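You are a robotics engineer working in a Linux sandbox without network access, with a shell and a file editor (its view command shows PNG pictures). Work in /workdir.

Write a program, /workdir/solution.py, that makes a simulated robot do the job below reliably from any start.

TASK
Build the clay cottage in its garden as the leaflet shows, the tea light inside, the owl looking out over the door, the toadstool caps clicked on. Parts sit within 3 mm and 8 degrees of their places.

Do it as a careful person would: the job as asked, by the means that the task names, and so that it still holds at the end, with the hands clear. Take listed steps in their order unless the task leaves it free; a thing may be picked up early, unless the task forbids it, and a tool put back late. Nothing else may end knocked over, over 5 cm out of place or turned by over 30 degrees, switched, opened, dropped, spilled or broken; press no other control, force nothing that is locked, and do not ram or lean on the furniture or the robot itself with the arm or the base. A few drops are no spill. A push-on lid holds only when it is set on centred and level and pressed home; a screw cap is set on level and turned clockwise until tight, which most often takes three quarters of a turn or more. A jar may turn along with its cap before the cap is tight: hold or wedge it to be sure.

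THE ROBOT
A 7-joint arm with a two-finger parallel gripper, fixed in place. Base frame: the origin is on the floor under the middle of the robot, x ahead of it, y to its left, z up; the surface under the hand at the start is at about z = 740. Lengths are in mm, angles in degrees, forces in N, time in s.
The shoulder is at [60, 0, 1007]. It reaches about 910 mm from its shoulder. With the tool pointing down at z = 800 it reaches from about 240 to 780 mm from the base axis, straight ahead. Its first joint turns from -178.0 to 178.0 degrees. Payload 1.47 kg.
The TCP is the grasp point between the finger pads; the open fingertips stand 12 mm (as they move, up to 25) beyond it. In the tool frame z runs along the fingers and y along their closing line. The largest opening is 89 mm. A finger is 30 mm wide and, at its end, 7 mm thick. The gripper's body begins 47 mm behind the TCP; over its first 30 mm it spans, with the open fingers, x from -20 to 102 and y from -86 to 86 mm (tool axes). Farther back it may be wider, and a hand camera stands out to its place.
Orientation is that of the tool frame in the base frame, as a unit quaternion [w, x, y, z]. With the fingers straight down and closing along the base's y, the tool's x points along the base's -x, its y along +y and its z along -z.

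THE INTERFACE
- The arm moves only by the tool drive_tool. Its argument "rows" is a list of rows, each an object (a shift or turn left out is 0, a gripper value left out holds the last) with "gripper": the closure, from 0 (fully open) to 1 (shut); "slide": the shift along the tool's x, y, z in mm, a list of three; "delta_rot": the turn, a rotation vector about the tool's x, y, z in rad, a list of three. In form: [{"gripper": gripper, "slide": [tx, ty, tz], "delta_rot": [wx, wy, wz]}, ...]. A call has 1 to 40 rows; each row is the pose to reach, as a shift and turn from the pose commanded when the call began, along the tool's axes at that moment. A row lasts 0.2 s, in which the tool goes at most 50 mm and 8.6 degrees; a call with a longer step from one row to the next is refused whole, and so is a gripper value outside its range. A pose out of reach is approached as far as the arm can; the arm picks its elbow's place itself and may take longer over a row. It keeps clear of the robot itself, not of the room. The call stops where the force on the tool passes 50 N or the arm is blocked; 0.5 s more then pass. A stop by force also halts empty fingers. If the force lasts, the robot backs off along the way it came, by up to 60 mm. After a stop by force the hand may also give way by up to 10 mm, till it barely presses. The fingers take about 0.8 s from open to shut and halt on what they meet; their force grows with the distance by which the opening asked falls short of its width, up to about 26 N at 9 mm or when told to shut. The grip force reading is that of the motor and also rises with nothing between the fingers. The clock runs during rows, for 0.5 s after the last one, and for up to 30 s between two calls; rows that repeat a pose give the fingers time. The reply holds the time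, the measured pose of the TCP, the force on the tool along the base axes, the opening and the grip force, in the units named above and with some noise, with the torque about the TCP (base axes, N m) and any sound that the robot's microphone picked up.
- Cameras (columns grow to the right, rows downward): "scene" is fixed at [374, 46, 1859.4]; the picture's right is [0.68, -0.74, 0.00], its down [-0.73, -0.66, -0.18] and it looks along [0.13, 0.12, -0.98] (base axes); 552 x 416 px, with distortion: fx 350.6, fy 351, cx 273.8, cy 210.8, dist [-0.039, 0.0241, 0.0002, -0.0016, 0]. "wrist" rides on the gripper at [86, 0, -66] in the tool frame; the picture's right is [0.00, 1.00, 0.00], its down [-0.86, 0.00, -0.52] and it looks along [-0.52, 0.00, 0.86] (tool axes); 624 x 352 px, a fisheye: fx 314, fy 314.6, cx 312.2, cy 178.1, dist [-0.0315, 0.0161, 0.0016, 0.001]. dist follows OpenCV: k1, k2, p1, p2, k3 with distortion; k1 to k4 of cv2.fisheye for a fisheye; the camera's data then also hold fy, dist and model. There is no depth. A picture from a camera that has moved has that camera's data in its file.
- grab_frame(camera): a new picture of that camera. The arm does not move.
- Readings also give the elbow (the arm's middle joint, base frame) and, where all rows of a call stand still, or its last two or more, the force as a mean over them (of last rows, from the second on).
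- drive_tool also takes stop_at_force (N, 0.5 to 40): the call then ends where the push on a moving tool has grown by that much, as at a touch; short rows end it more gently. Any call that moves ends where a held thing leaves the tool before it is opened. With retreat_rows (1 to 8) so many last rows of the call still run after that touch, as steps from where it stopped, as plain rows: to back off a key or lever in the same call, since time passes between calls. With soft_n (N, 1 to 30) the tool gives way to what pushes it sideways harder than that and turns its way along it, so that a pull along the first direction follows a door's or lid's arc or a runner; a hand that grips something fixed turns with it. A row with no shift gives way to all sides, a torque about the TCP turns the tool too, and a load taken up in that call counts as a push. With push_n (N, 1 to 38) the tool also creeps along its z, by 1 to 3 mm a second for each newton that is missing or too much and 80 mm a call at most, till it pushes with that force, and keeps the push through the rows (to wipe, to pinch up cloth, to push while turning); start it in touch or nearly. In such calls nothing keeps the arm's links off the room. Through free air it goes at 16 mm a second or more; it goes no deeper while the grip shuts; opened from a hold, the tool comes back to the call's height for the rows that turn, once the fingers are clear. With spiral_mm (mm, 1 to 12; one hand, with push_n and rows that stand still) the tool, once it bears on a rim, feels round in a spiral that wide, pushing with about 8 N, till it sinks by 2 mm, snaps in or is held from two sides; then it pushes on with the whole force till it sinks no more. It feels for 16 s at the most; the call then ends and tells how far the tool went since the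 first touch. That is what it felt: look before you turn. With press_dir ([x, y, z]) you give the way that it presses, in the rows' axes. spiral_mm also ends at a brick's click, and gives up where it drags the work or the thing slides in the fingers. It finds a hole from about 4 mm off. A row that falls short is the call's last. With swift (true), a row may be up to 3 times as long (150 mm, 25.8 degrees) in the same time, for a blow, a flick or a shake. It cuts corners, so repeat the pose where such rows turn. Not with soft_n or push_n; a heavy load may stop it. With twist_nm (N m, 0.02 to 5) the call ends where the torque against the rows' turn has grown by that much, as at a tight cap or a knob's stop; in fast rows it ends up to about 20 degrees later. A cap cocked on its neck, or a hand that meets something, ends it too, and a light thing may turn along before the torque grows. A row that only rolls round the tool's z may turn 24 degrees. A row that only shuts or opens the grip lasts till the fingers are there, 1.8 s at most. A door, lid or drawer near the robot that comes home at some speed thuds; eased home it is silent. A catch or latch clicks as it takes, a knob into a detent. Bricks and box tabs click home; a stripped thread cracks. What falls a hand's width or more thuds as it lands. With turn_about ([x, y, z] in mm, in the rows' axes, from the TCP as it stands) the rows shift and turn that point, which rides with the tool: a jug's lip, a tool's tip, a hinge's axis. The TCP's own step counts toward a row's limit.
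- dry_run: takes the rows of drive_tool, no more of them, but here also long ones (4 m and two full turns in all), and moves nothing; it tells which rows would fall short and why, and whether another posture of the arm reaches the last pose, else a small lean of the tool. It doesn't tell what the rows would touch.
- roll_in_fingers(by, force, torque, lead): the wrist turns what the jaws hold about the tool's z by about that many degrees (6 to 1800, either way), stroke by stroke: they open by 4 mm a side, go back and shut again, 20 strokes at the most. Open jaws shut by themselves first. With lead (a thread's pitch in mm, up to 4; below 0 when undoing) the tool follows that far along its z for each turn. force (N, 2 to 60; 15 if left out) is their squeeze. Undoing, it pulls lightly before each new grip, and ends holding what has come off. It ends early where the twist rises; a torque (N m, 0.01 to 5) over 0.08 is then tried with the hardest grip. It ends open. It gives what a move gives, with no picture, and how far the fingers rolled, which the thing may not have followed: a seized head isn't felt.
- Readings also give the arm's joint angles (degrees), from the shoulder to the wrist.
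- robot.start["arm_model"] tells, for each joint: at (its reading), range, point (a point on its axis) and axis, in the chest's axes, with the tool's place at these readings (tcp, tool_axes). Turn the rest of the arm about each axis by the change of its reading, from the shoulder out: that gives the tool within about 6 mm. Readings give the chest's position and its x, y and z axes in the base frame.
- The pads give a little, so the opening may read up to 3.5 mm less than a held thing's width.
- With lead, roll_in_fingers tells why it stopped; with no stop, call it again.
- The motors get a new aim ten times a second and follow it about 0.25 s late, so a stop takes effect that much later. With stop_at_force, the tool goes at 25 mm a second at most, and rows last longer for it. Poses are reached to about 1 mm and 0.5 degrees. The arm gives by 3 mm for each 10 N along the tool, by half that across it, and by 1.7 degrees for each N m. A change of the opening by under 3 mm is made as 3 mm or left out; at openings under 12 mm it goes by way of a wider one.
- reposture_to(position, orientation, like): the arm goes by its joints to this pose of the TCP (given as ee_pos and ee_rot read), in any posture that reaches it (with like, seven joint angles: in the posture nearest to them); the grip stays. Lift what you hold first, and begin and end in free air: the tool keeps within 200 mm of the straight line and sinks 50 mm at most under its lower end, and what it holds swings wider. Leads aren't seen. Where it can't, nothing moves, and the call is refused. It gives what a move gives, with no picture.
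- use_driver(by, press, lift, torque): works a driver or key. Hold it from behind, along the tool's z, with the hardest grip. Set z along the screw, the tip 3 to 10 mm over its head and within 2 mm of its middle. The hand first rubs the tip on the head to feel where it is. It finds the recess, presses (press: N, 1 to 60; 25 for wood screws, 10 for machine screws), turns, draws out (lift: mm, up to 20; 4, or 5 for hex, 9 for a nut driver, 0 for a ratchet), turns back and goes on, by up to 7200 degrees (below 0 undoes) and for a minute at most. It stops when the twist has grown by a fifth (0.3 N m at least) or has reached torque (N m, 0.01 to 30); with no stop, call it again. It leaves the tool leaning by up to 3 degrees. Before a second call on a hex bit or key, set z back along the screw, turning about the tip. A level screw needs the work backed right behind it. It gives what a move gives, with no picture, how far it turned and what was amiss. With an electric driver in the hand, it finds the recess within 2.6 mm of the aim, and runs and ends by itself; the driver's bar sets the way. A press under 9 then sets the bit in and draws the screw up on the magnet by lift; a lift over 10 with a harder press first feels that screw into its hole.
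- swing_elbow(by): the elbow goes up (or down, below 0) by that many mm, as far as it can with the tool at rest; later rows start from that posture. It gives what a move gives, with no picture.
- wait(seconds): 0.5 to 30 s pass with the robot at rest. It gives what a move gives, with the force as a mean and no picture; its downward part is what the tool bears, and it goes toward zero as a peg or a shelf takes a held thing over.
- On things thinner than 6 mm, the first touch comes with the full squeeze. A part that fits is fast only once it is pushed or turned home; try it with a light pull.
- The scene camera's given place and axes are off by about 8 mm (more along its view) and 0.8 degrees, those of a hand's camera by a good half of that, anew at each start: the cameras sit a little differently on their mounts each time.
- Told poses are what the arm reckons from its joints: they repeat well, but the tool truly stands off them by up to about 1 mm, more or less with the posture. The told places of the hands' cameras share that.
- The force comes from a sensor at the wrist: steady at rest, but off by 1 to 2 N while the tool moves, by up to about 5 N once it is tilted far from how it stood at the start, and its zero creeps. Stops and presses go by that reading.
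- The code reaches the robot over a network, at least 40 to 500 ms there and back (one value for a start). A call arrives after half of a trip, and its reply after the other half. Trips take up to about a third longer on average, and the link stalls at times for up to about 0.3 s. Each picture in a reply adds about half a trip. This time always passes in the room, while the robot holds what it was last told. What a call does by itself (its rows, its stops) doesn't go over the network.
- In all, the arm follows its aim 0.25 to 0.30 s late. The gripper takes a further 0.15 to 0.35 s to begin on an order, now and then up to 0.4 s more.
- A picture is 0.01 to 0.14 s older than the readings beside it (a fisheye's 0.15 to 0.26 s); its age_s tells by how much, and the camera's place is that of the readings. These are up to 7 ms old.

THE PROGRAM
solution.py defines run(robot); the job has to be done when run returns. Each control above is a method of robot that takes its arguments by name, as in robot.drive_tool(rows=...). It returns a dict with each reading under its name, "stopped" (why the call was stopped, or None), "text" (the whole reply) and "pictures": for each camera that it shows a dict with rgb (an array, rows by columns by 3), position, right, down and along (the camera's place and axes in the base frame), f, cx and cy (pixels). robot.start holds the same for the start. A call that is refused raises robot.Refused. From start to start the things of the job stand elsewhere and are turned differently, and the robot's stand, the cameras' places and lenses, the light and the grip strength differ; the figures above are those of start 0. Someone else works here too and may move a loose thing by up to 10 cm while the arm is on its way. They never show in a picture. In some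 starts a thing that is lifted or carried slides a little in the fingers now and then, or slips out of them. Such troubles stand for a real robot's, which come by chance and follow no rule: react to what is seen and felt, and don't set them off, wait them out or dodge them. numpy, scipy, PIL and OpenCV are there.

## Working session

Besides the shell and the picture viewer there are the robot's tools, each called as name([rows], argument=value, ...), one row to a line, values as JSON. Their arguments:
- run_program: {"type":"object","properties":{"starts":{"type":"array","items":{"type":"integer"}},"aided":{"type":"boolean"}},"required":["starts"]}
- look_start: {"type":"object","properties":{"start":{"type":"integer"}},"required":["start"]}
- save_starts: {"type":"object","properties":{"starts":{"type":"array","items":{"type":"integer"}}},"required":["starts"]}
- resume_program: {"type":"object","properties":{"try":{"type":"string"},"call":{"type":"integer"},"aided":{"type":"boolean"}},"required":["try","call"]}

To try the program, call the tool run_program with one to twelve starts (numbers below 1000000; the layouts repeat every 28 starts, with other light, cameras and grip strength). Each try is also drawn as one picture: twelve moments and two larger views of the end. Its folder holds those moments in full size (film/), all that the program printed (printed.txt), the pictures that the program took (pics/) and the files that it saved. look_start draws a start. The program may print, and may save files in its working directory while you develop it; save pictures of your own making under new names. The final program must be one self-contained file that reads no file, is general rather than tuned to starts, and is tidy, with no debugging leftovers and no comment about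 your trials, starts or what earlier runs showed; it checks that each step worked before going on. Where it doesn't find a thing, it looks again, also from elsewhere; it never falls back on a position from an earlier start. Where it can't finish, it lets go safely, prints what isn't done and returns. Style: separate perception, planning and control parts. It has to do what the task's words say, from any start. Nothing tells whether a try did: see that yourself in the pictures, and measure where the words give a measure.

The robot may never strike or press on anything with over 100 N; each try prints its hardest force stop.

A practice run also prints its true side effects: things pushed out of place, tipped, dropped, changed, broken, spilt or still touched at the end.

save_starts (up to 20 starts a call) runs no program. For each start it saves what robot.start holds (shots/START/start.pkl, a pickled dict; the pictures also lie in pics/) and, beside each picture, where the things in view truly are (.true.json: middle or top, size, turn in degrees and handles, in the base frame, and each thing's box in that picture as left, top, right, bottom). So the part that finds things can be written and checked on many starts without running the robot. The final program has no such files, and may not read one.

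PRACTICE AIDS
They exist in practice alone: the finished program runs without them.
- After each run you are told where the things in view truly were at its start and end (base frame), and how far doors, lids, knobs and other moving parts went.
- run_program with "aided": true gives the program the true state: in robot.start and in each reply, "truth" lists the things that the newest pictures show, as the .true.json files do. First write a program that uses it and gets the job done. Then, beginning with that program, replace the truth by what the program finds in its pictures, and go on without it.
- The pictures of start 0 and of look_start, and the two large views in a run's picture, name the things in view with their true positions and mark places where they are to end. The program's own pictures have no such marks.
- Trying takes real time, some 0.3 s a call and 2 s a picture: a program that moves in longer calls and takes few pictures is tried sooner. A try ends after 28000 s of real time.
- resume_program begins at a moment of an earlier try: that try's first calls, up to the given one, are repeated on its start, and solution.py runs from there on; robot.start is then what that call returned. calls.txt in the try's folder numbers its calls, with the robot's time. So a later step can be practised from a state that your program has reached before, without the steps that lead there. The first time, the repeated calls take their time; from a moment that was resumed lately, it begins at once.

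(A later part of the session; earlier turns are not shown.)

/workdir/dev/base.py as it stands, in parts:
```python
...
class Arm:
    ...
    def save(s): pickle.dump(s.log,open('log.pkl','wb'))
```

run_program(starts=[177,178,179,180,181,182,183,184,185,186])

```text
start 177: the program ran to its end; ended at 962 s after 422 calls; force stops 1, the hardest at 50 N; side effects: none; picture: runs/057_start177/film.png
truly, at the start (base frame, mm): garden plate middle [435.0, 321.0, 780.0], turned -45.0 degrees; electric tea light middle [349.0, 211.0, 758.0], turned 25.0 degrees; cottage door middle [292.0, 444.0, 773.0], turned -39.0 degrees; doorway gable middle [392.0, 567.0, 802.0], turned -39.0 degrees; cottage side wall middle [324.0, 484.0, 782.0], turned -39.0 degrees; window gable middle [425.0, 607.0, 802.0], turned -39.0 degrees; cottage side wall middle [357.0, 524.0, 782.0], turned -39.0 degrees; cottage roof middle [619.0, 379.0, 783.0], turned 43.0 degrees; chimney middle [605.0, 11.0, 759.0], turned -4.0 degrees; chimney pot middle [428.0, 115.0, 748.0], turned -166.0 degrees; little owl middle [825.0, 97.0, 759.0], turned 107.0 degrees; large fir tier middle [163.0, 390.0, 750.0], turned 154.0 degrees; medium fir tier middle [189.0, 692.0, 750.0], turned -5.0 degrees; small fir tier middle [277.0, 623.0, 757.0], turned 156.0 degrees; picket fence middle [398.0, 151.0, 759.0], turned 24.0 degrees; picket fence middle [728.0, 112.0, 759.0], turned 102.0 degrees
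truly, at the end (base frame, mm): garden plate middle [436.0, 321.0, 780.0], turned -45.0 degrees; cottage door middle [393.0, 338.0, 771.0], turned -45.0 degrees; doorway gable middle [395.0, 340.0, 800.0], turned -45.0 degrees; cottage roof middle [424.0, 369.0, 841.0], turned 135.0 degrees; chimney middle [450.0, 394.0, 894.0], turned 45.0 degrees; chimney pot middle [451.0, 394.0, 913.0], turned -74.0 degrees; little owl middle [399.0, 344.0, 894.0], turned -47.0 degrees; large fir tier middle [516.0, 300.0, 780.0], turned 17.0 degrees; medium fir tier middle [516.0, 299.0, 800.0], turned -54.0 degrees; small fir tier middle [516.0, 299.0, 827.0], turned 113.0 degrees; picket fence middle [342.0, 311.0, 763.0], turned -45.0 degrees; picket fence middle [403.0, 249.0, 763.0], turned 135.0 degrees; toadstool cap middle [493.0, 243.0, 781.0], turned 16.0 degrees; toadstool cap middle [457.0, 269.0, 781.0], turned -144.0 degrees
The cottage and its garden are built.

start 178: the program ran to its end; ended at 2525 s after 951 calls; force stops 0; side effects: none; picture: runs/057_start178/film.png
truly, at the start (base frame, mm): garden plate middle [577.0, 63.0, 780.0], turned 106.0 degrees; electric tea light middle [466.0, -306.0, 758.0], turned -15.0 degrees; cottage door middle [460.0, 323.0, 773.0], turned -96.0 degrees; doorway gable middle [618.0, 306.0, 802.0], turned -96.0 degrees; cottage side wall middle [512.0, 317.0, 782.0], turned -96.0 degrees; window gable middle [670.0, 300.0, 802.0], turned -96.0 degrees; cottage side wall middle [564.0, 312.0, 782.0], turned -96.0 degrees; cottage roof middle [628.0, -240.0, 783.0], turned -51.0 degrees; chimney middle [475.0, -231.0, 759.0], turned 132.0 degrees; chimney pot middle [481.0, -386.0, 748.0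], turned -167.0 degrees; little owl middle [469.0, -137.0, 759.0], turned -36.0 degrees; large fir tier middle [340.0, 139.0, 750.0], turned 18.0 degrees; medium fir tier middle [372.0, 531.0, 750.0], turned -122.0 degrees; small fir tier middle [719.0, 395.0, 757.0], turned 171.0 degrees; picket fence middle [462.0, -476.0, 759.0], turned 5.0 degrees; picket fence middle [332.0, -200.0, 759.0], turned 53.0 degrees
truly, at the end (base frame, mm): garden plate middle [573.0, 65.0, 780.0], turned 106.0 degrees; electric tea light middle [562.0, 17.0, 762.0], turned 6.0 degrees; cottage door middle [558.0, 50.0, 760.0], turned 102.0 degrees; doorway gable middle [599.0, 29.0, 800.0], turned 106.0 degrees; cottage side wall middle [573.0, -20.0, 780.0], turned -164.0 degrees; window gable middle [524.0, 7.0, 800.0], turned -74.0 degrees; cottage side wall middle [561.0, 312.0, 782.0], turned -96.0 degrees; cottage roof middle [628.0, -240.0, 783.0], turned -51.0 degrees; chimney middle [475.0, -231.0, 759.0], turned 132.0 degrees; chimney pot middle [481.0, -386.0, 748.0], turned -167.0 degrees; little owl middle [469.0, -137.0, 759.0], turned -36.0 degrees; large fir tier middle [340.0, 139.0, 750.0], turned 18.0 degrees; medium fir tier middle [372.0, 531.0, 750.0], turned -122.0 degrees; small fir tier middle [719.0, 395.0, 757.0], turned 171.0 degrees; picket fence middle [462.0, -476.0, 759.0], turned 5.0 degrees; picket fence middle [332.0, -200.0, 759.0], turned 53.0 degrees
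doorway gable: it does not go in
side wall: it does not go in
side wall: it does not go in
side wall: it does not go in
side wall: the arm was stopped (stopped in row 4: the held thing left the tool; the commanded pose is now the measured one)
side wall: it does not go in
side wall: it does not go in
Stopped: the side wall could not be put in its place. Not done: side wall, roof, owl, chimney, chimney pot, large tier, medium tier, small tier, cap, cap, fence, fence.

start 179: the program ran to its end; ended at 976 s after 421 calls; force stops 0; side effects: none; picture: runs/057_start179/film.png
truly, at the start (base frame, mm): garden plate middle [569.0, 290.0, 780.0], turned -92.0 degrees; electric tea light middle [677.0, 115.0, 758.0], turned -53.0 degrees; cottage door middle [275.0, 449.0, 773.0], turned -65.0 degrees; doorway gable middle [418.0, 517.0, 802.0], turned -65.0 degrees; cottage side wall middle [322.0, 471.0, 782.0], turned -65.0 degrees; window gable middle [465.0, 539.0, 802.0], turned -65.0 degrees; cottage side wall middle [369.0, 493.0, 782.0], turned -65.0 degrees; cottage roof middle [857.0, 202.0, 783.0], turned 64.0 degrees; chimney middle [753.0, -42.0, 759.0], turned 85.0 degrees; chimney pot middle [513.0, 32.0, 748.0], turned -118.0 degrees; little owl middle [743.0, 139.0, 759.0], turned 77.0 degrees; large fir tier middle [188.0, 534.0, 750.0], turned -166.0 degrees; medium fir tier middle [286.0, 669.0, 750.0], turned 108.0 degrees; small fir tier middle [198.0, 697.0, 757.0], turned -129.0 degrees; picket fence middle [804.0, 87.0, 759.0], turned 123.0 degrees; picket fence middle [577.0, 18.0, 759.0], turned 129.0 degrees
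truly, at the end (base frame, mm): garden plate middle [569.0, 290.0, 780.0], turned -92.0 degrees; cottage door middle [553.0, 333.0, 771.0], turned -92.0 degrees; doorway gable middle [555.0, 333.0, 800.0], turned -92.0 degrees; window gable middle [634.0, 330.0, 800.0], turned 88.0 degrees; cottage side wall middle [592.0, 291.0, 780.0], turned 178.0 degrees; cottage roof middle [594.0, 331.0, 841.0], turned 88.0 degrees; chimney middle [631.0, 331.0, 894.0], turned 88.0 degrees; chimney pot middle [632.0, 331.0, 913.0], turned -93.0 degrees; little owl middle [559.0, 333.0, 894.0], turned -90.0 degrees; large fir tier middle [608.0, 217.0, 780.0], turned 25.0 degrees; medium fir tier middle [609.0, 217.0, 800.0], turned 65.0 degrees; small fir tier middle [609.0, 217.0, 827.0], turned 173.0 degrees; picket fence middle [494.0, 265.0, 763.0], turned 88.0 degrees; picket fence middle [497.0, 350.0, 763.0], turned -92.0 degrees; toadstool cap middle [545.0, 239.0, 781.0], turned -17.0 degrees; toadstool cap middle [552.0, 195.0, 781.0], turned -75.0 degrees
The cottage and its garden are built.

start 180: the program ran to its end; ended at 647 s after 289 calls; force stops 0; side effects: none; picture: runs/057_start180/film.png
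truly, at the start (base frame, mm): garden plate middle [330.0, 523.0, 780.0], turned 136.0 degrees; electric tea light middle [199.0, 400.0, 758.0], turned 0.0 degrees; cottage door middle [125.0, 621.0, 773.0], turned -48.0 degrees; doorway gable middle [244.0, 727.0, 802.0], turned -48.0 degrees; cottage side wall middle [164.0, 656.0, 782.0], turned -48.0 degrees; window gable middle [282.0, 761.0, 802.0], turned -48.0 degrees; cottage side wall middle [203.0, 691.0, 782.0], turned -48.0 degrees; cottage roof middle [502.0, 301.0, 783.0], turned 165.0 degrees; chimney middle [562.0, 479.0, 759.0], turned 68.0 degrees; chimney pot middle [430.0, 196.0, 748.0], turned 15.0 degrees; little owl middle [687.0, 152.0, 759.0], turned 26.0 degrees; large fir tier middle [163.0, 804.0, 750.0], turned -44.0 degrees; medium fir tier middle [136.0, 512.0, 750.0], turned 52.0 degrees; small fir tier middle [53.0, 695.0, 757.0], turned -30.0 degrees; picket fence middle [497.0, 129.0, 759.0], turned -24.0 degrees; picket fence middle [617.0, 167.0, 759.0], turned -146.0 degrees
truly, at the end (base frame, mm): garden plate middle [330.0, 523.0, 780.0], turned 136.0 degrees; electric tea light middle [344.0, 477.0, 762.0], turned -14.0 degrees; cottage door middle [373.0, 507.0, 771.0], turned -44.0 degrees; doorway gable middle [371.0, 506.0, 800.0], turned 136.0 degrees; cottage side wall middle [373.0, 450.0, 780.0], turned -134.0 degrees; window gable middle [316.0, 448.0, 800.0], turned -44.0 degrees; cottage side wall middle [122.0, 721.0, 744.0], turned -45.0 degrees; cottage roof middle [502.0, 301.0, 783.0], turned 165.0 degrees; chimney middle [562.0, 479.0, 759.0], turned 68.0 degrees; chimney pot middle [430.0, 196.0, 748.0], turned 15.0 degrees; little owl middle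 [687.0, 152.0, 759.0], turned 26.0 degrees; large fir tier middle [163.0, 804.0, 750.0], turned -44.0 degrees; medium fir tier middle [136.0, 512.0, 750.0], turned 52.0 degrees; small fir tier middle [53.0, 695.0, 757.0], turned -30.0 degrees; picket fence middle [497.0, 129.0, 759.0], turned -24.0 degrees; picket fence middle [617.0, 167.0, 759.0], turned -146.0 degrees
side wall: the arm was stopped (stopped in row 6: the held thing left the tool; the commanded pose is now the measured one)
side wall: there is no way to grip it
side wall: there is no way to grip it
side wall: there is no way to grip it
side wall: there is no way to grip it
side wall: there is no way to grip it
Stopped: the side wall could not be put in its place. Not done: side wall, roof, owl, chimney, chimney pot, large tier, medium tier, small tier, cap, cap, fence, fence.

start 181: the program ran to its end; ended at 1120 s after 455 calls; force stops 0; side effects: none; picture: runs/057_start181/film.png
truly, at the start (base frame, mm): garden plate middle [452.0, 337.0, 780.0], turned -32.0 degrees; electric tea light middle [549.0, 80.0, 758.0], turned 95.0 degrees; cottage door middle [220.0, 406.0, 773.0], turned -32.0 degrees; doorway gable middle [305.0, 540.0, 802.0], turned -32.0 degrees; cottage side wall middle [248.0, 450.0, 782.0], turned -32.0 degrees; window gable middle [333.0, 583.0, 802.0], turned -32.0 degrees; cottage side wall middle [276.0, 494.0, 782.0], turned -32.0 degrees; cottage roof middle [667.0, 187.0, 783.0], turned -101.0 degrees; chimney middle [724.0, 74.0, 759.0], turned -110.0 degrees; chimney pot middle [512.0, 28.0, 748.0], turned -96.0 degrees; little owl middle [534.0, -45.0, 759.0], turned 100.0 degrees; large fir tier middle [112.0, 604.0, 750.0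], turned 139.0 degrees; medium fir tier middle [61.0, 546.0, 750.0], turned -88.0 degrees; small fir tier middle [-6.0, 598.0, 757.0], turned -38.0 degrees; picket fence middle [689.0, -104.0, 759.0], turned -94.0 degrees; picket fence middle [510.0, 138.0, 759.0], turned -132.0 degrees
truly, at the end (base frame, mm): garden plate middle [452.0, 337.0, 780.0], turned -32.0 degrees; cottage door middle [408.0, 344.0, 771.0], turned 148.0 degrees; doorway gable middle [409.0, 346.0, 800.0], turned -32.0 degrees; cottage roof middle [430.0, 381.0, 841.0], turned -32.0 degrees; chimney middle [450.0, 411.0, 894.0], turned -32.0 degrees; chimney pot middle [450.0, 411.0, 913.0], turned -61.0 degrees; little owl middle [412.0, 350.0, 894.0], turned -32.0 degrees; large fir tier middle [536.0, 335.0, 780.0], turned 0.0 degrees; medium fir tier middle [536.0, 335.0, 800.0], turned -150.0 degrees; small fir tier middle [536.0, 335.0, 827.0], turned -102.0 degrees; picket fence middle [437.0, 260.0, 763.0], turned 148.0 degrees; picket fence middle [364.0, 305.0, 763.0], turned 148.0 degrees; toadstool cap middle [526.0, 274.0, 781.0], turned -155.0 degrees; toadstool cap middle [485.0, 291.0, 781.0], turned -138.0 degrees
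The cottage and its garden are built.

start 182: the program ran to its end; ended at 1090 s after 460 calls; force stops 0; side effects: none; picture: runs/057_start182/film.png
truly, at the start (base frame, mm): garden plate middle [499.0, 114.0, 780.0], turned -119.0 degrees; electric tea light middle [379.0, -87.0, 758.0], turned 37.0 degrees; cottage door middle [346.0, 333.0, 773.0], turned -85.0 degrees; doorway gable middle [504.0, 346.0, 802.0], turned -85.0 degrees; cottage side wall middle [398.0, 337.0, 782.0], turned -85.0 degrees; window gable middle [556.0, 350.0, 802.0], turned -85.0 degrees; cottage side wall middle [449.0, 342.0, 782.0], turned -85.0 degrees; cottage roof middle [566.0, -136.0, 783.0], turned -85.0 degrees; chimney middle [646.0, -295.0, 759.0], turned 66.0 degrees; chimney pot middle [277.0, -174.0, 748.0], turned 167.0 degrees; little owl middle [460.0, -324.0, 759.0], turned 69.0 degrees; large fir tier middle [255.0, 356.0, 750.0], turned 34.0 degrees; medium fir tier middle [480.0, 476.0, 750.0], turned 132.0 degrees; small fir tier middle [378.0, 443.0, 757.0], turned 169.0 degrees; picket fence middle [384.0, -196.0, 759.0], turned 0.0 degrees; picket fence middle [322.0, -115.0, 759.0], turned 92.0 degrees
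truly, at the end (base frame, mm): garden plate middle [500.0, 115.0, 780.0], turned -119.0 degrees; cottage door middle [505.0, 160.0, 771.0], turned -119.0 degrees; doorway gable middle [507.0, 159.0, 800.0], turned -119.0 degrees; cottage roof middle [542.0, 140.0, 841.0], turned -119.0 degrees; chimney middle [574.0, 122.0, 894.0], turned 61.0 degrees; chimney pot middle [574.0, 123.0, 913.0], turned -149.0 degrees; little owl middle [511.0, 157.0, 894.0], turned -119.0 degrees; large fir tier middle [501.0, 32.0, 780.0], turned -150.0 degrees; medium fir tier middle [501.0, 31.0, 800.0], turned 79.0 degrees; small fir tier middle [501.0, 32.0, 827.0], turned 118.0 degrees; picket fence middle [422.0, 127.0, 763.0], turned -119.0 degrees; picket fence middle [464.0, 202.0, 763.0], turned -119.0 degrees; toadstool cap middle [440.0, 38.0, 781.0], turned -177.0 degrees; toadstool cap middle [455.0, 80.0, 781.0], turned -172.0 degrees; slab holder middle [450.0, 342.0, 747.0], turned -85.0 degrees; cottage leaflet middle [783.0, 89.0, 873.0], turned -96.0 degrees
small tier: the arm was stopped (stopped in row 4: the held thing left the tool; the commanded pose is now the measured one)
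The cottage and its garden are built.

start 183: the program ran to its end; ended at 986 s after 427 calls; force stops 0; side effects: none; picture: runs/057_start183/film.png
truly, at the start (base frame, mm): garden plate middle [444.0, 369.0, 780.0], turned -39.0 degrees; electric tea light middle [279.0, 194.0, 758.0], turned -25.0 degrees; cottage door middle [154.0, 401.0, 773.0], turned -49.0 degrees; doorway gable middle [274.0, 504.0, 802.0], turned -49.0 degrees; cottage side wall middle [193.0, 435.0, 782.0], turned -49.0 degrees; window gable middle [313.0, 538.0, 802.0], turned -49.0 degrees; cottage side wall middle [232.0, 469.0, 782.0], turned -49.0 degrees; cottage roof middle [629.0, 187.0, 783.0], turned -36.0 degrees; chimney middle [756.0, 127.0, 759.0], turned 51.0 degrees; chimney pot middle [731.0, 82.0, 748.0], turned 92.0 degrees; little owl middle [697.0, 277.0, 759.0], turned 82.0 degrees; large fir tier middle [132.0, 651.0, 750.0], turned 142.0 degrees; medium fir tier middle [251.0, 727.0, 750.0], turned 4.0 degrees; small fir tier middle [232.0, 318.0, 757.0], turned 29.0 degrees; picket fence middle [436.0, 120.0, 759.0], turned 38.0 degrees; picket fence middle [561.0, -23.0, 759.0], turned 43.0 degrees
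truly, at the end (base frame, mm): garden plate middle [443.0, 369.0, 780.0], turned -39.0 degrees; cottage door middle [399.0, 382.0, 771.0], turned 141.0 degrees; doorway gable middle [401.0, 384.0, 800.0], turned -39.0 degrees; cottage roof middle [426.0, 415.0, 841.0], turned -39.0 degrees; chimney middle [449.0, 443.0, 894.0], turned 51.0 degrees; chimney pot middle [449.0, 444.0, 913.0], turned 132.0 degrees; little owl middle [403.0, 387.0, 894.0], turned -38.0 degrees; large fir tier middle [525.0, 357.0, 780.0], turned -2.0 degrees; medium fir tier middle [526.0, 357.0, 800.0], turned -38.0 degrees; small fir tier middle [526.0, 357.0, 827.0], turned -32.0 degrees; picket fence middle [419.0, 294.0, 763.0], turned -39.0 degrees; picket fence middle [351.0, 348.0, 763.0], turned -39.0 degrees; toadstool cap middle [509.0, 298.0, 781.0], turned 8.0 degrees; toadstool cap middle [470.0, 320.0, 781.0], turned 130.0 degrees; slab holder middle [232.0, 469.0, 747.0], turned -49.0 degrees
The cottage and its garden are built.

start 184: the program ran to its end; ended at 943 s after 416 calls; force stops 0; side effects: none; picture: runs/057_start184/film.png
truly, at the start (base frame, mm): garden plate middle [413.0, 231.0, 780.0], turned -37.0 degrees; electric tea light middle [681.0, -53.0, 758.0], turned -61.0 degrees; cottage door middle [192.0, 346.0, 773.0], turned -34.0 degrees; doorway gable middle [279.0, 478.0, 802.0], turned -34.0 degrees; cottage side wall middle [220.0, 389.0, 782.0], turned -34.0 degrees; window gable middle [308.0, 521.0, 802.0], turned -34.0 degrees; cottage side wall middle [249.0, 432.0, 782.0], turned -34.0 degrees; cottage roof middle [683.0, 118.0, 783.0], turned -156.0 degrees; chimney middle [475.0, 24.0, 759.0],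 turned 143.0 degrees; chimney pot middle [337.0, 91.0, 748.0], turned 151.0 degrees; little owl middle [593.0, -34.0, 759.0], turned -11.0 degrees; large fir tier middle [348.0, 608.0, 750.0], turned 129.0 degrees; medium fir tier middle [419.0, 508.0, 750.0], turned -179.0 degrees; small fir tier middle [232.0, 621.0, 757.0], turned 2.0 degrees; picket fence middle [800.0, 35.0, 759.0], turned -119.0 degrees; picket fence middle [628.0, -153.0, 759.0], turned 160.0 degrees
truly, at the end (base frame, mm): garden plate middle [413.0, 231.0, 780.0], turned -37.0 degrees; cottage door middle [368.0, 242.0, 771.0], turned 144.0 degrees; doorway gable middle [370.0, 243.0, 800.0], turned -36.0 degrees; window gable middle [417.0, 307.0, 800.0], turned 144.0 degrees; cottage side wall middle [425.0, 251.0, 780.0], turned -126.0 degrees; cottage roof middle [393.0, 275.0, 841.0], turned -36.0 degrees; chimney middle [414.0, 304.0, 894.0], turned -126.0 degrees; chimney pot middle [414.0, 304.0, 913.0], turned 177.0 degrees; little owl middle [373.0, 246.0, 894.0], turned -37.0 degrees; large fir tier middle [496.0, 222.0, 780.0], turned 19.0 degrees; medium fir tier middle [496.0, 222.0, 800.0], turned 128.0 degrees; small fir tier middle [496.0, 222.0, 827.0], turned -44.0 degrees; picket fence middle [391.0, 155.0, 763.0], turned -37.0 degrees; picket fence middle [321.0, 206.0, 763.0], turned -36.0 degrees; toadstool cap middle [441.0, 182.0, 781.0], turned -57.0 degrees; toadstool cap middle [481.0, 162.0, 781.0], turned -12.0 degrees
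The cottage and its garden are built.

start 185: the program ran to its end; ended at 1055 s after 423 calls; force stops 0; side effects: none; picture: runs/057_start185/film.png
truly, at the start (base frame, mm): garden plate middle [520.0, 237.0, 780.0], turned -45.0 degrees; electric tea light middle [604.0, 52.0, 758.0], turned 14.0 degrees; cottage door middle [223.0, 353.0, 773.0], turned -66.0 degrees; doorway gable middle [368.0, 417.0, 802.0], turned -66.0 degrees; cottage side wall middle [270.0, 374.0, 782.0], turned -66.0 degrees; window gable middle [415.0, 438.0, 802.0], turned -66.0 degrees; cottage side wall middle [318.0, 395.0, 782.0], turned -66.0 degrees; cottage roof middle [848.0, 104.0, 783.0], turned 89.0 degrees; chimney middle [547.0, 18.0, 759.0], turned 47.0 degrees; chimney pot middle [700.0, -73.0, 748.0], turned -71.0 degrees; little owl middle [722.0, 58.0, 759.0], turned -159.0 degrees; large fir tier middle [477.0, 520.0, 750.0], turned 46.0 degrees; medium fir tier middle [571.0, 479.0, 750.0], turned -33.0 degrees; small fir tier middle [251.0, 641.0, 757.0], turned -126.0 degrees; picket fence middle [541.0, -59.0, 759.0], turned 135.0 degrees; picket fence middle [707.0, 256.0, 759.0], turned -142.0 degrees
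truly, at the end (base frame, mm): garden plate middle [520.0, 237.0, 780.0], turned -45.0 degrees; cottage door middle [477.0, 253.0, 771.0], turned 134.0 degrees; doorway gable middle [479.0, 255.0, 800.0], turned -45.0 degrees; cottage roof middle [507.0, 284.0, 841.0], turned 135.0 degrees; chimney middle [533.0, 309.0, 894.0], turned 135.0 degrees; chimney pot middle [533.0, 310.0, 913.0], turned -31.0 degrees; little owl middle [482.0, 258.0, 894.0], turned -46.0 degrees; large fir tier middle [601.0, 216.0, 780.0], turned -58.0 degrees; medium fir tier middle [600.0, 215.0, 800.0], turned 149.0 degrees; small fir tier middle [601.0, 215.0, 827.0], turned 179.0 degrees; picket fence middle [426.0, 225.0, 763.0], turned -45.0 degrees; picket fence middle [487.0, 165.0, 763.0], turned 135.0 degrees; toadstool cap middle [577.0, 159.0, 781.0], turned 57.0 degrees; toadstool cap middle [541.0, 184.0, 781.0], turned 114.0 degrees
The cottage and its garden are built.

start 186: the program ran to its end; ended at 1119 s after 437 calls; force stops 0; side effects: none; picture: runs/057_start186/film.png
truly, at the start (base frame, mm): garden plate middle [443.0, 474.0, 780.0], turned 46.0 degrees; electric tea light middle [480.0, 189.0, 758.0], turned -166.0 degrees; cottage door middle [192.0, 461.0, 773.0], turned -45.0 degrees; doorway gable middle [303.0, 573.0, 802.0], turned -45.0 degrees; cottage side wall middle [228.0, 497.0, 782.0], turned -45.0 degrees; window gable middle [340.0, 610.0, 802.0], turned -45.0 degrees; cottage side wall middle [265.0, 534.0, 782.0], turned -45.0 degrees; cottage roof middle [680.0, 272.0, 783.0], turned 89.0 degrees; chimney middle [462.0, 277.0, 759.0], turned -114.0 degrees; chimney pot middle [562.0, 197.0, 748.0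], turned 97.0 degrees; little owl middle [624.0, 109.0, 759.0], turned -148.0 degrees; large fir tier middle [57.0, 657.0, 750.0], turned 2.0 degrees; medium fir tier middle [188.0, 580.0, 750.0], turned 45.0 degrees; small fir tier middle [306.0, 719.0, 757.0], turned 18.0 degrees; picket fence middle [770.0, -30.0, 759.0], turned 18.0 degrees; picket fence middle [559.0, 333.0, 759.0], turned 90.0 degrees
truly, at the end (base frame, mm): garden plate middle [443.0, 474.0, 780.0], turned 46.0 degrees; cottage door middle [427.0, 431.0, 771.0], turned -134.0 degrees; doorway gable middle [426.0, 433.0, 800.0], turned 46.0 degrees; cottage roof middle [398.0, 460.0, 841.0], turned -134.0 degrees; chimney middle [372.0, 485.0, 894.0], turned -134.0 degrees; chimney pot middle [373.0, 484.0, 913.0], turned 135.0 degrees; little owl middle [425.0, 435.0, 894.0], turned 47.0 degrees; large fir tier middle [463.0, 555.0, 780.0], turned -56.0 degrees; medium fir tier middle [463.0, 555.0, 800.0], turned 16.0 degrees; small fir tier middle [463.0, 555.0, 827.0], turned 10.0 degrees; picket fence middle [517.0, 443.0, 763.0], turned -134.0 degrees; picket fence middle [456.0, 381.0, 763.0], turned 46.0 degrees; toadstool cap middle [495.0, 497.0, 781.0], turned 81.0 degrees; toadstool cap middle [520.0, 534.0, 781.0], turned -128.0 degrees
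The cottage and its garden are built.
```

```bash
cd /workdir && ls runs/057_start178 runs/057_start178/pics | head -30; ls runs/057_start178/pics | wc -l; sed -n 40,130p runs/057_start178/calls.txt | cut -c1-200
```

```text
runs/057_start178:
calls.txt
film
film.png
pics
printed.txt
solution.py

runs/057_start178/pics:
000_scene.json
000_scene.png
000_wrist.json
000_wrist.png
005_wrist.json
005_wrist.png
008_wrist.json
008_wrist.png
010_wrist.json
010_wrist.png
013_wrist.json
013_wrist.png
015_wrist.json
015_wrist.png
018_wrist.json
018_wrist.png
020_wrist.json
020_wrist.png
023_wrist.json
023_wrist.png
025_wrist.json
248
40 129.6 s drive_tool
41 132.9 s drive_tool
42 133.3 s grab_frame
43 135.2 s drive_tool
44 136.9 s drive_tool
45 137.3 s grab_frame
46 141.2 s drive_tool
47 143.5 s drive_tool
48 146.2 s drive_tool
49 148.8 s drive_tool
50 152.5 s drive_tool
51 155.0 s drive_tool
52 155.4 s grab_frame
53 157.2 s drive_tool
54 164.8 s drive_tool
55 166.5 s drive_tool
56 169.2 s drive_tool
57 171.0 s drive_tool
58 172.8 s drive_tool
59 173.1 s grab_frame
60 176.1 s drive_tool
61 181.4 s drive_tool
62 183.7 s drive_tool
63 184.1 s grab_frame
64 186.2 s drive_tool
65 189.3 s drive_tool
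66 191.6 s drive_tool
67 192.0 s grab_frame
68 195.5 s drive_tool
69 197.2 s drive_tool
70 199.9 s drive_tool
71 202.4 s drive_tool
72 208.8 s drive_tool
73 211.3 s drive_tool
74 211.6 s grab_frame
75 213.4 s drive_tool
76 221.0 s drive_tool
77 222.9 s drive_tool
78 225.6 s drive_tool
79 227.4 s drive_tool
80 228.9 s drive_tool
81 229.3 s grab_frame
82 232.2 s drive_tool
83 239.5 s drive_tool
84 239.8 s grab_frame
85 243.3 s drive_tool
86 245.2 s drive_tool
87 245.6 s grab_frame
88 249.3 s drive_tool
89 251.0 s drive_tool
90 253.7 s drive_tool
91 256.3 s drive_tool
92 262.4 s drive_tool
93 264.7 s drive_tool
94 265.1 s grab_frame
95 266.8 s drive_tool
96 275.7 s drive_tool
97 282.4 s drive_tool
98 285.5 s drive_tool
99 288.6 s drive_tool
100 293.1 s drive_tool
101 296.0 s drive_tool
102 300.8 s drive_tool
103 303.7 s drive_tool
104 306.0 s drive_tool
105 308.7 s drive_tool
106 311.6 s drive_tool
107 313.9 s drive_tool
108 316.7 s drive_tool
109 319.7 s drive_tool
110 322.0 s drive_tool
111 324.5 s drive_tool
112 327.5 s drive_tool
113 329.8 s drive_tool
114 332.3 s drive_tool
115 335.6 s drive_tool
116 337.9 s drive_tool
117 340.5 s drive_tool
118 343.8 s drive_tool
119 346.1 s drive_tool
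120 349.0 s drive_tool
121 351.9 s drive_tool
122 354.2 s drive_tool
123 356.8 s drive_tool
124 359.8 s drive_tool
125 362.1 s drive_tool
126 364.9 s drive_tool
127 367.8 s drive_tool
128 370.1 s drive_tool
129 372.3 s drive_tool
130 375.5 s drive_tool
```

View /workdir/runs/057_start178/film.png

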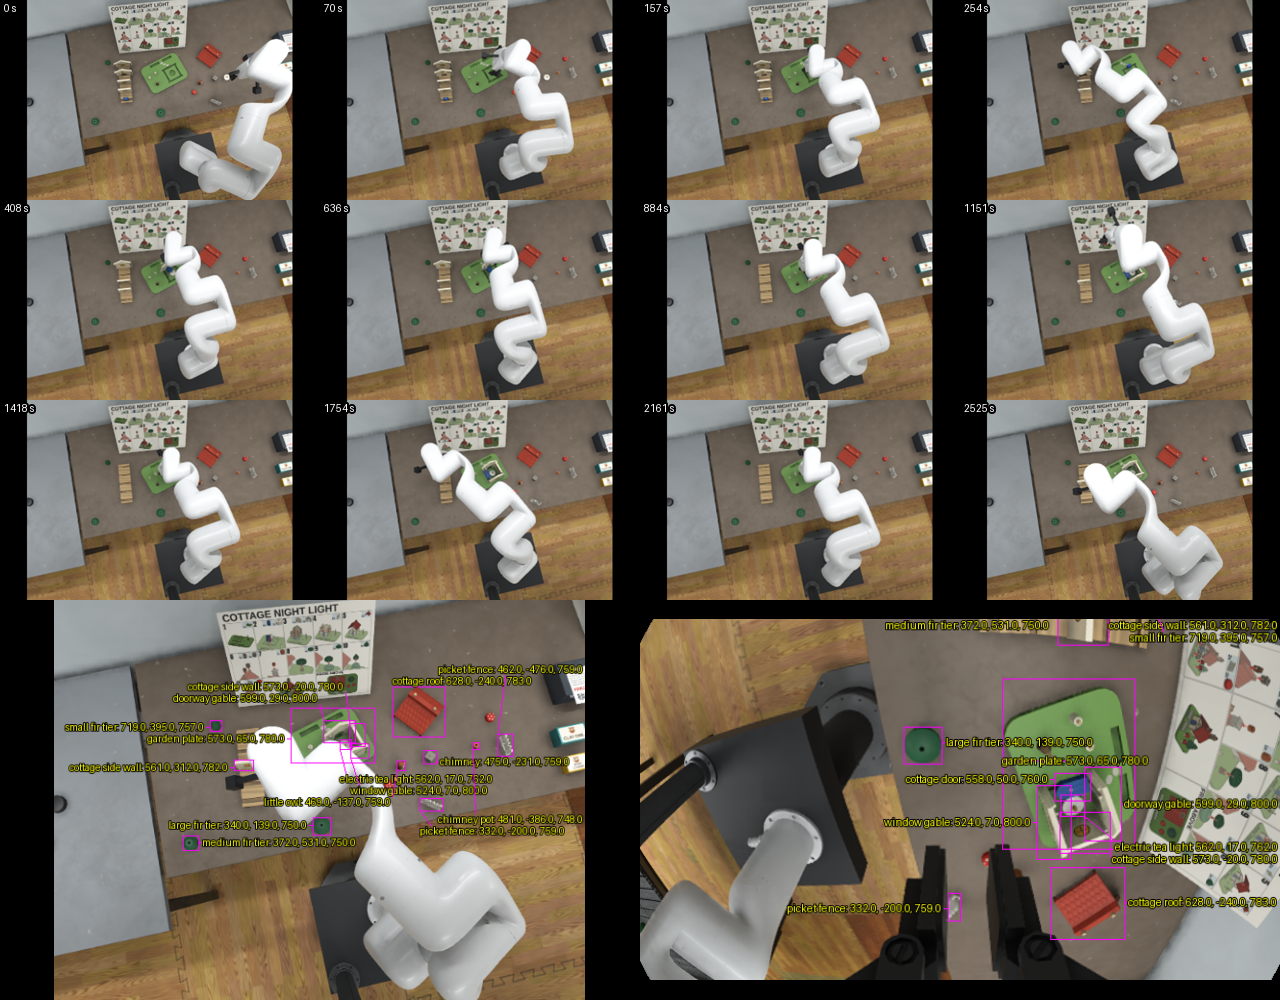

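View /workdir/runs/057_start180/film.png

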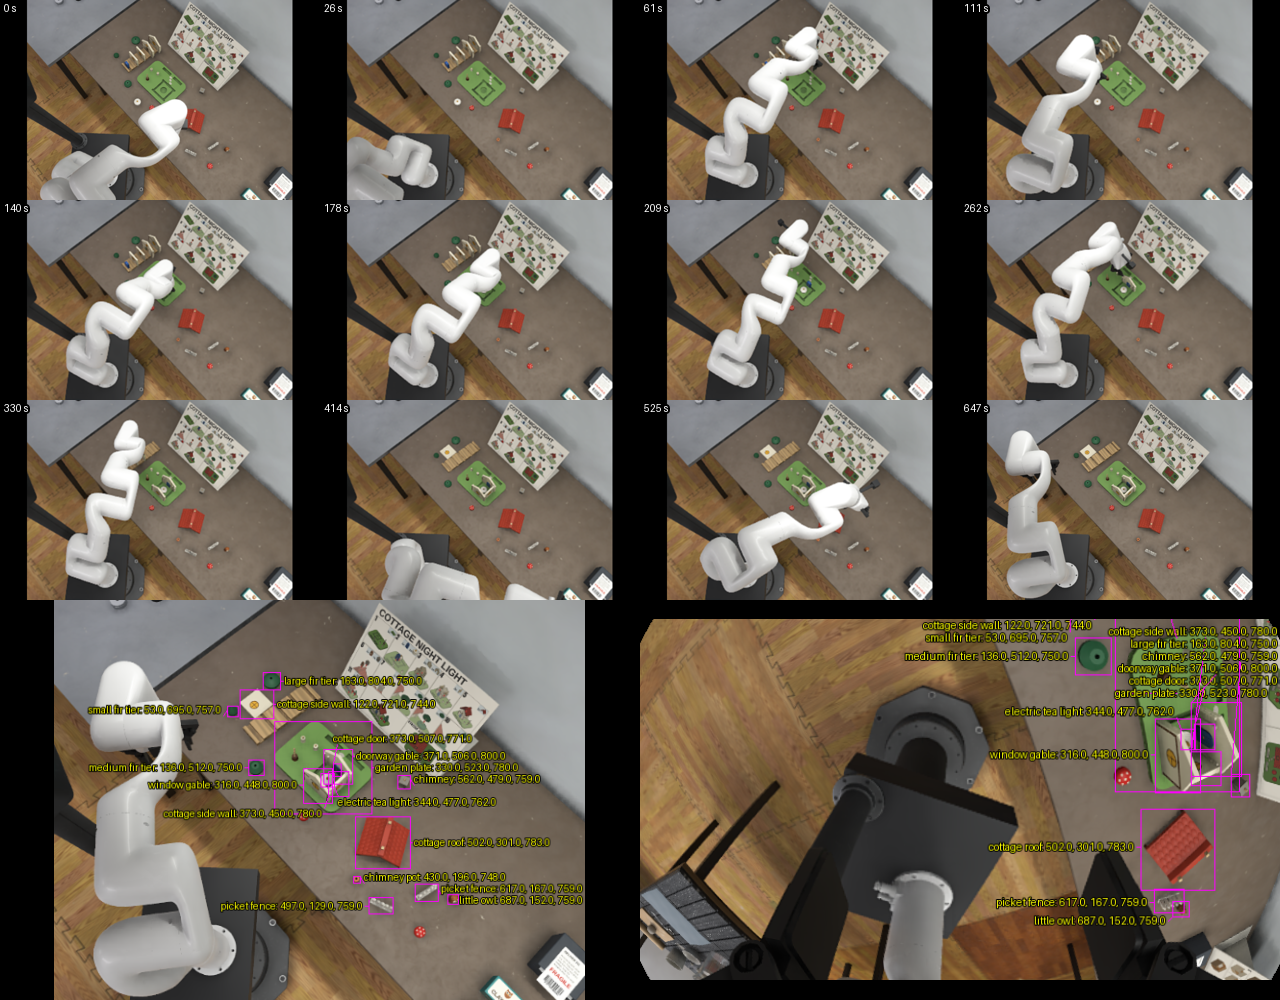

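```bash
cd /workdir && ls runs/057_start178/pics/*wrist.png | xargs -n1 basename | cut -d_ -f1 | tr '\n' ' '; python3 - <<'E'
from PIL import Image, ImageDraw
ids=[63,67,74,81,84,87,94]
import glob
al=sorted(int(f.split('/')[-1].split('_')[0]) for f in glob.glob('/workdir/runs/057_start178/pics/*wrist.png'))
ids=[i for i in al if i>=63][:9]
W=Image.new('RGB',(624*3,352*3))
for k,i in enumerate(ids):
    im=Image.open(f'/workdir/runs/057_start178/pics/{i:03d}_wrist.png'); ImageDraw.Draw(im).text((5,5),str(i),fill='yellow'); W.paste(im,(624*(k%3),352*(k//3)))
W.save('/workdir/v/m178.png')
E
```

```text
000 005 008 010 013 015 018 020 023 025 028 032 036 040 044 048 055 058 067 076 081 086 095 103 107 110 118 216 231 233 235 237 240 242 244 246 248 250 254 257 264 302 305 308 316 329 332 335 342 352 356 359 367 456 465 467 469 472 474 476 478 480 482 484 487 490 498 585 594 596 598 600 602 604 606 608 610 613 616 619 626 713 722 724 726 728 730 732 734 736 738 740 743 746 757 759 761 763 765 767 769 771 773 775 778 782 785 789 792 799 893 895 897 899 901 903 905 907 909 911 914 917 925 
```

View /workdir/v/m178.png

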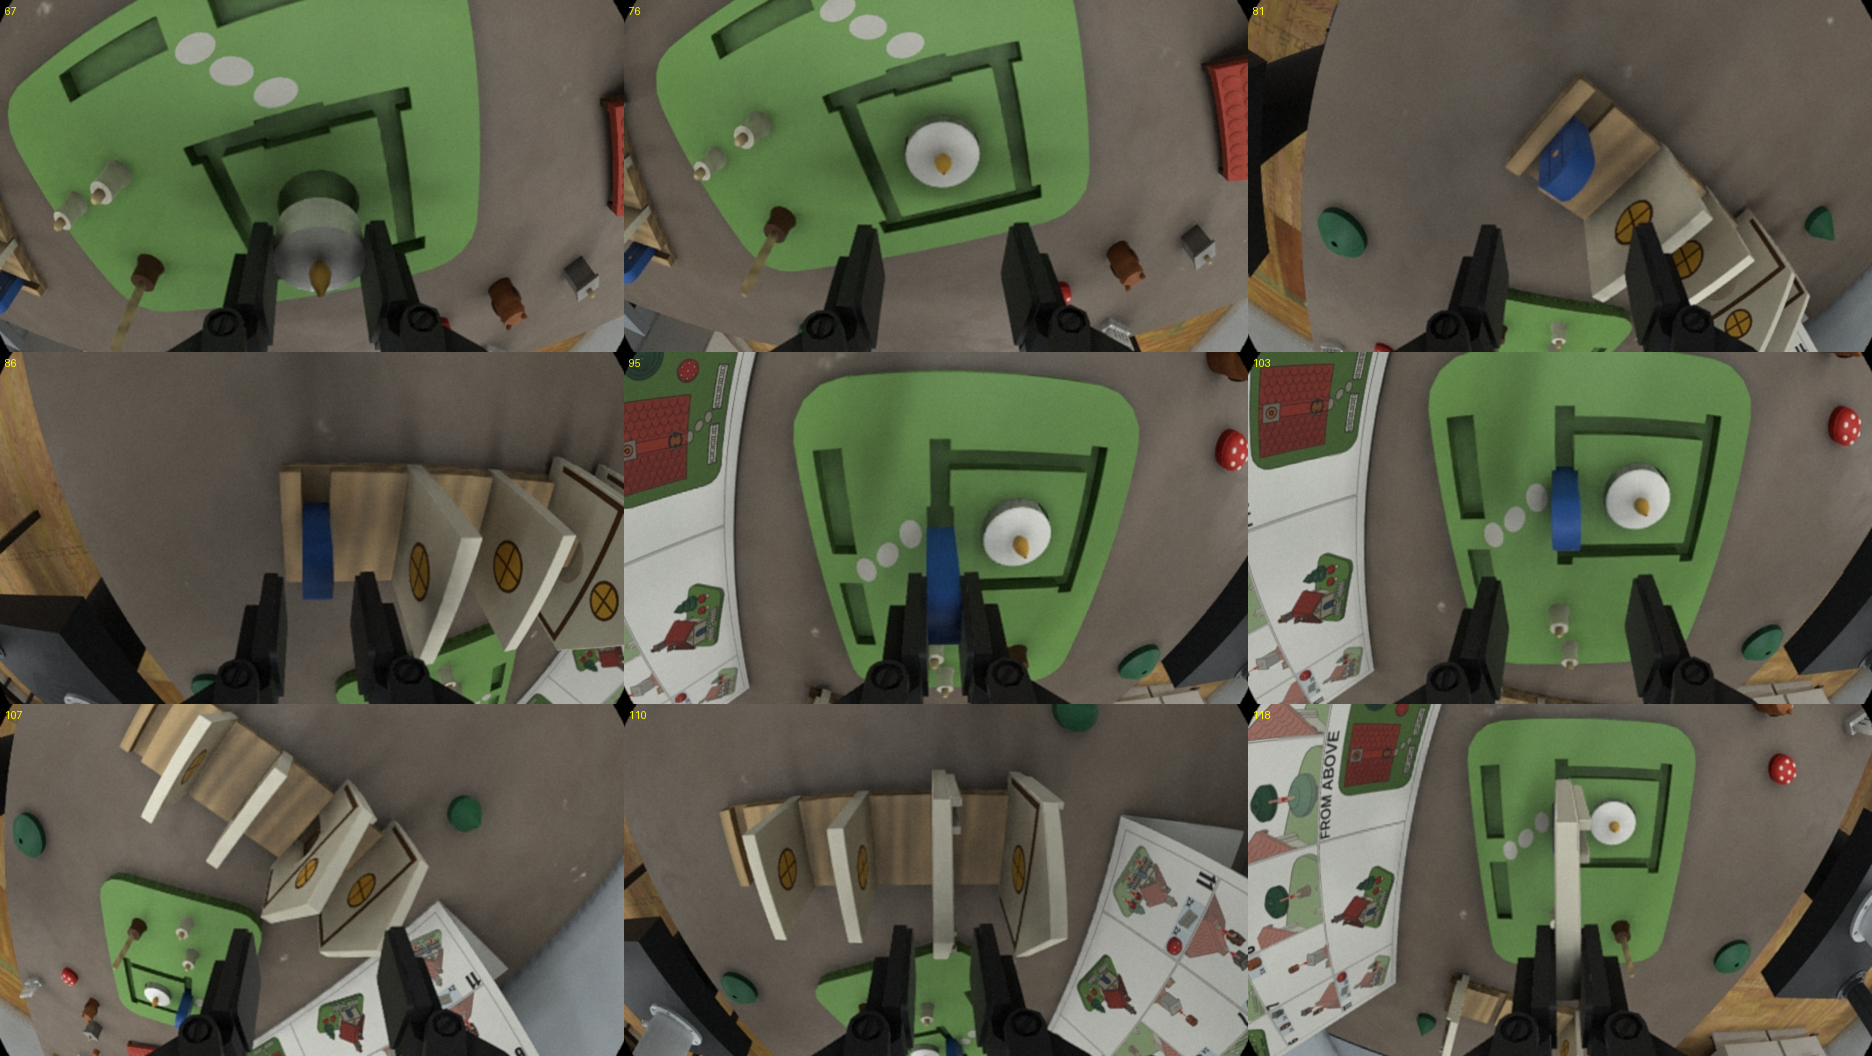

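```bash
cd /workdir && cat dev/mk.sh; sh dev/mk.sh; tail -5 solution.py; cat dev/sm.py; cat dev/rl.py
```

```text
#!/bin/bash
cd /workdir && cat src/*.py dev/hook.py > solution.py && python3 -c "import ast;ast.parse(open('solution.py').read())"
    except Exception:
        note(_tb.format_exc()); print(_tb.format_exc()[-600:])
    finally:
        note("cpu %.0f s" % (_time.process_time() - t))
        _pickle.dump(_LOG, open("log.pkl", "wb"))
"""Short report of runs: python3 dev/sm.py 017"""
exec(open('/workdir/dev/rl.py').read())
import re,os
def tname(n): return 'cap' if 'cap' in n else NAMES.get(n,n)
for d in sorted(sum([glob.glob(f'/workdir/runs/{a}*') for a in sys.argv[1:]],[])):
    if not os.path.exists(d+'/notes.txt'): continue
    L=open(d+'/notes.txt').read().split('\n'); out=[]; probes=[]; low=[]
    for l in L:
        m=re.match(r'\[(\d+)\] (.*)',l)
        if not m:
            if l.strip(): out.append(l)
            continue
        c,t=m.groups()
        if t.startswith('=='): probes.append(0); cur=t
        if t.startswith('==') and 'STAGING' in t: out.append(l[:70])
        if t.startswith('probe'): probes[-1]+=1
        if t.startswith('spiral'): low.append(f'S{c}'+('' if 'sank' in t else '?'))
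        if t.startswith('heard') and 'snap' not in t: low.append(f'{c}:{t}')
        if t.startswith('gauge') and 'APPLIED' not in t: low.append('g'+t.split()[1])
        if 'TROUBLE' in t or 'APPLIED' in t or 'NOT SEEN' in t or 'CLOSER' in t or 'Traceback' in t: out.append(f'[{c}] {cur[3:13] if probes else ""}: {t[:110]}')
        if t.startswith('HEADING') or t.startswith('STRAIGHTEN'): low.append(re.sub(' +',' ',t[0]+t[t.index(' '):]))
        if t.startswith('press') and 'snap' in t: low.append('p'+t.split()[1]+('!' if 'limit' in t else ''))
        m=re.match(r'([a-z ]+) \[(0\.\d+(?:, [\d.]+)*)\]',t)
        if m and not probes:
            sc=[float(x) for x in m.group(2).split(',')]; n=2 if m.group(1) in('cap','fence') else 1
            if len(sc)<n or sc[n-1]<0.56: low.append(f'{m.group(1)}{sc[:n+1]}')
    print(os.path.basename(d),'probes',','.join(map(str,probes)),' '.join(low),L[-2][-9:])
    for o in out: print('    ',o)
    R=Run(os.path.basename(d))
    last={}
    for v in R.views:
        for t in v['truth'] or []:
            last.setdefault(tname(t['name']),[]).append((v['call'],t))
    if not last: continue
    P=last['plate'][-1][1]; plate=on_table(*P['centre'][:2],P['yaw']); host={'plate':plate}; bad=[]
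    fit=[f for f in R.fits if f['name']=='plate'][-1]['fit']
    if np.abs(difference(plate,fit)).max()<1.5: host={'plate':fit}
    for seat in SEATS:
        pose=host[seat.name]=host[seat.host]@seat.pose; mid=apply(pose,SHAPES[seat.name].middle)
        if seat.name not in last: bad.append(seat.name+' unseen'); continue
        c=max(c for c,t in last[seat.name] if np.linalg.norm(np.array(t['centre'])-mid)<30) if any(np.linalg.norm(np.array(t['centre'])-mid)<30 for c,t in last[seat.name]) else 0
        T=[t for cc,t in last[seat.name] if cc==c]
        if not T: bad.append(seat.name+' not there'); continue
        t=min(T,key=lambda t:np.linalg.norm(np.array(t['centre'])-mid)); e=np.array(t['centre'])-mid
        sy=SYMMETRY[seat.name]; dy=0 if sy==ROUND else (t['yaw']-yaw_of(pose)+sy/2)%sy-sy/2
        if np.linalg.norm(e)>(3.2 if seat.name=='owl' else 2.4) or abs(dy)>4 or t['tilt']>2: bad.append(f'{seat.name} {e.round(1)} yaw {dy:.0f} tilt {t["tilt"]}')
    print('     TRUTH', 'ok' if not bad else bad)
exec(open('/workdir/dev/lib.py').read())
class Run:
    def __init__(s,d):
        s.L=pickle.load(open(f'/workdir/runs/{d}/log.pkl','rb')); s.fits=s.L['fits']; s.views=s.L['views']; s.moves=s.L['moves']
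    def view(s,i,hand=()):
        p=s.views[i]; v=View(p,p['correction'])
        v.hand=[Body('fingers',Shape(*[(b,HOLE) for b in finger_solids(p['opening'])],spacing=50),p['tool'])]+[Body(n,SHAPES[n],P) for n,P in hand]
        v.tool=p['tool']; return v
    def get(s,k):
        f=s.fits[k]; return s.view(f['view'],f['hand']),Body(f['name'],SHAPES[f['name']],f['fit']),[Body(n,SHAPES[n],P) for n,P in f['others']],f
    def at(s,call,name=None):
        return [k for k,f in enumerate(s.fits) if s.views[f['view']]['call']==call and name in(None,f['name'])]
    def show(s,ks,cols=4,scale=2,path='v/m.png',pad=20):
        ims=[]
        for k in ks:
            v,b,o,f=s.get(k); im=overlay(v,[b],o,scale=scale,pad=pad); cv2.putText(im,'%d %.2f'%(s.views[f['view']]['call'],f['score']),(2,14),0,0.5,(0,255,0),1); ims.append(im)
        montage(ims,cols,'/workdir/'+path)
def pose_of(o):
    P=shift(*o['ee_pos']); P[:3,:3]=Rotation.from_quat(np.roll(o['ee_rot'],-1)).as_matrix(); return P
```

run_program(starts=[178,180], aided=true)

```text
start 178: the program ran to its end; ended at 1167 s after 448 calls; force stops 0; side effects: none; picture: runs/058_start178/film.png
truly, at the start (base frame, mm): garden plate middle [577.0, 63.0, 780.0], turned 106.0 degrees; electric tea light middle [466.0, -306.0, 758.0], turned -15.0 degrees; cottage door middle [460.0, 323.0, 773.0], turned -96.0 degrees; doorway gable middle [618.0, 306.0, 802.0], turned -96.0 degrees; cottage side wall middle [512.0, 317.0, 782.0], turned -96.0 degrees; window gable middle [670.0, 300.0, 802.0], turned -96.0 degrees; cottage side wall middle [564.0, 312.0, 782.0], turned -96.0 degrees; cottage roof middle [628.0, -240.0, 783.0], turned -51.0 degrees; chimney middle [475.0, -231.0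, 759.0], turned 132.0 degrees; chimney pot middle [481.0, -386.0, 748.0], turned -167.0 degrees; little owl middle [469.0, -137.0, 759.0], turned -36.0 degrees; large fir tier middle [340.0, 139.0, 750.0], turned 18.0 degrees; medium fir tier middle [372.0, 531.0, 750.0], turned -122.0 degrees; small fir tier middle [719.0, 395.0, 757.0], turned 171.0 degrees; picket fence middle [462.0, -476.0, 759.0], turned 5.0 degrees; picket fence middle [332.0, -200.0, 759.0], turned 53.0 degrees
truly, at the end (base frame, mm): garden plate middle [576.0, 64.0, 780.0], turned 106.0 degrees; cottage roof middle [564.0, 17.0, 841.0], turned -73.0 degrees; chimney middle [530.0, 7.0, 894.0], turned -163.0 degrees; chimney pot middle [530.0, 7.0, 913.0], turned -130.0 degrees; little owl middle [599.0, 28.0, 894.0], turned 107.0 degrees; large fir tier middle [516.0, 122.0, 780.0], turned 81.0 degrees; medium fir tier middle [515.0, 122.0, 800.0], turned -169.0 degrees; small fir tier middle [516.0, 122.0, 827.0], turned 171.0 degrees; picket fence middle [664.0, 30.0, 763.0], turned 106.0 degrees; picket fence middle [640.0, 112.0, 763.0], turned 106.0 degrees; toadstool cap middle [583.0, 120.0, 781.0], turned -2.0 degrees; toadstool cap middle [563.0, 160.0, 781.0], turned 91.0 degrees; slab holder middle [564.0, 312.0, 747.0], turned -96.0 degrees
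The cottage and its garden are built.

start 180: the program ran to its end; ended at 1069 s after 478 calls; force stops 0; side effects: none; picture: runs/058_start180/film.png
truly, at the start (base frame, mm): garden plate middle [330.0, 523.0, 780.0], turned 136.0 degrees; electric tea light middle [199.0, 400.0, 758.0], turned 0.0 degrees; cottage door middle [125.0, 621.0, 773.0], turned -48.0 degrees; doorway gable middle [244.0, 727.0, 802.0], turned -48.0 degrees; cottage side wall middle [164.0, 656.0, 782.0], turned -48.0 degrees; window gable middle [282.0, 761.0, 802.0], turned -48.0 degrees; cottage side wall middle [203.0, 691.0, 782.0], turned -48.0 degrees; cottage roof middle [502.0, 301.0, 783.0], turned 165.0 degrees; chimney middle [562.0, 479.0, 759.0], turned 68.0 degrees; chimney pot middle [430.0, 196.0, 748.0], turned 15.0 degrees; little owl middle [687.0, 152.0, 759.0], turned 26.0 degrees; large fir tier middle [163.0, 804.0, 750.0], turned -44.0 degrees; medium fir tier middle [136.0, 512.0, 750.0], turned 52.0 degrees; small fir tier middle [53.0, 695.0, 757.0], turned -30.0 degrees; picket fence middle [497.0, 129.0, 759.0], turned -24.0 degrees; picket fence middle [617.0, 167.0, 759.0], turned -146.0 degrees
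truly, at the end (base frame, mm): garden plate middle [330.0, 523.0, 780.0], turned 136.0 degrees; window gable middle [316.0, 448.0, 800.0], turned -44.0 degrees; cottage roof middle [344.0, 478.0, 841.0], turned 136.0 degrees; chimney middle [320.0, 452.0, 894.0], turned 136.0 degrees; chimney pot middle [320.0, 452.0, 913.0], turned 54.0 degrees; little owl middle [369.0, 504.0, 894.0], turned 136.0 degrees; large fir tier middle [249.0, 543.0, 780.0], turned -136.0 degrees; medium fir tier middle [249.0, 543.0, 800.0], turned 40.0 degrees; small fir tier middle [250.0, 543.0, 827.0], turned -58.0 degrees; picket fence middle [423.0, 536.0, 763.0], turned -44.0 degrees; picket fence middle [361.0, 596.0, 763.0], turned -44.0 degrees; toadstool cap middle [307.0, 575.0, 781.0], turned -121.0 degrees; toadstool cap middle [270.0, 600.0, 781.0], turned -80.0 degrees
roof: the roof is not where it was
The cottage and its garden are built.
```

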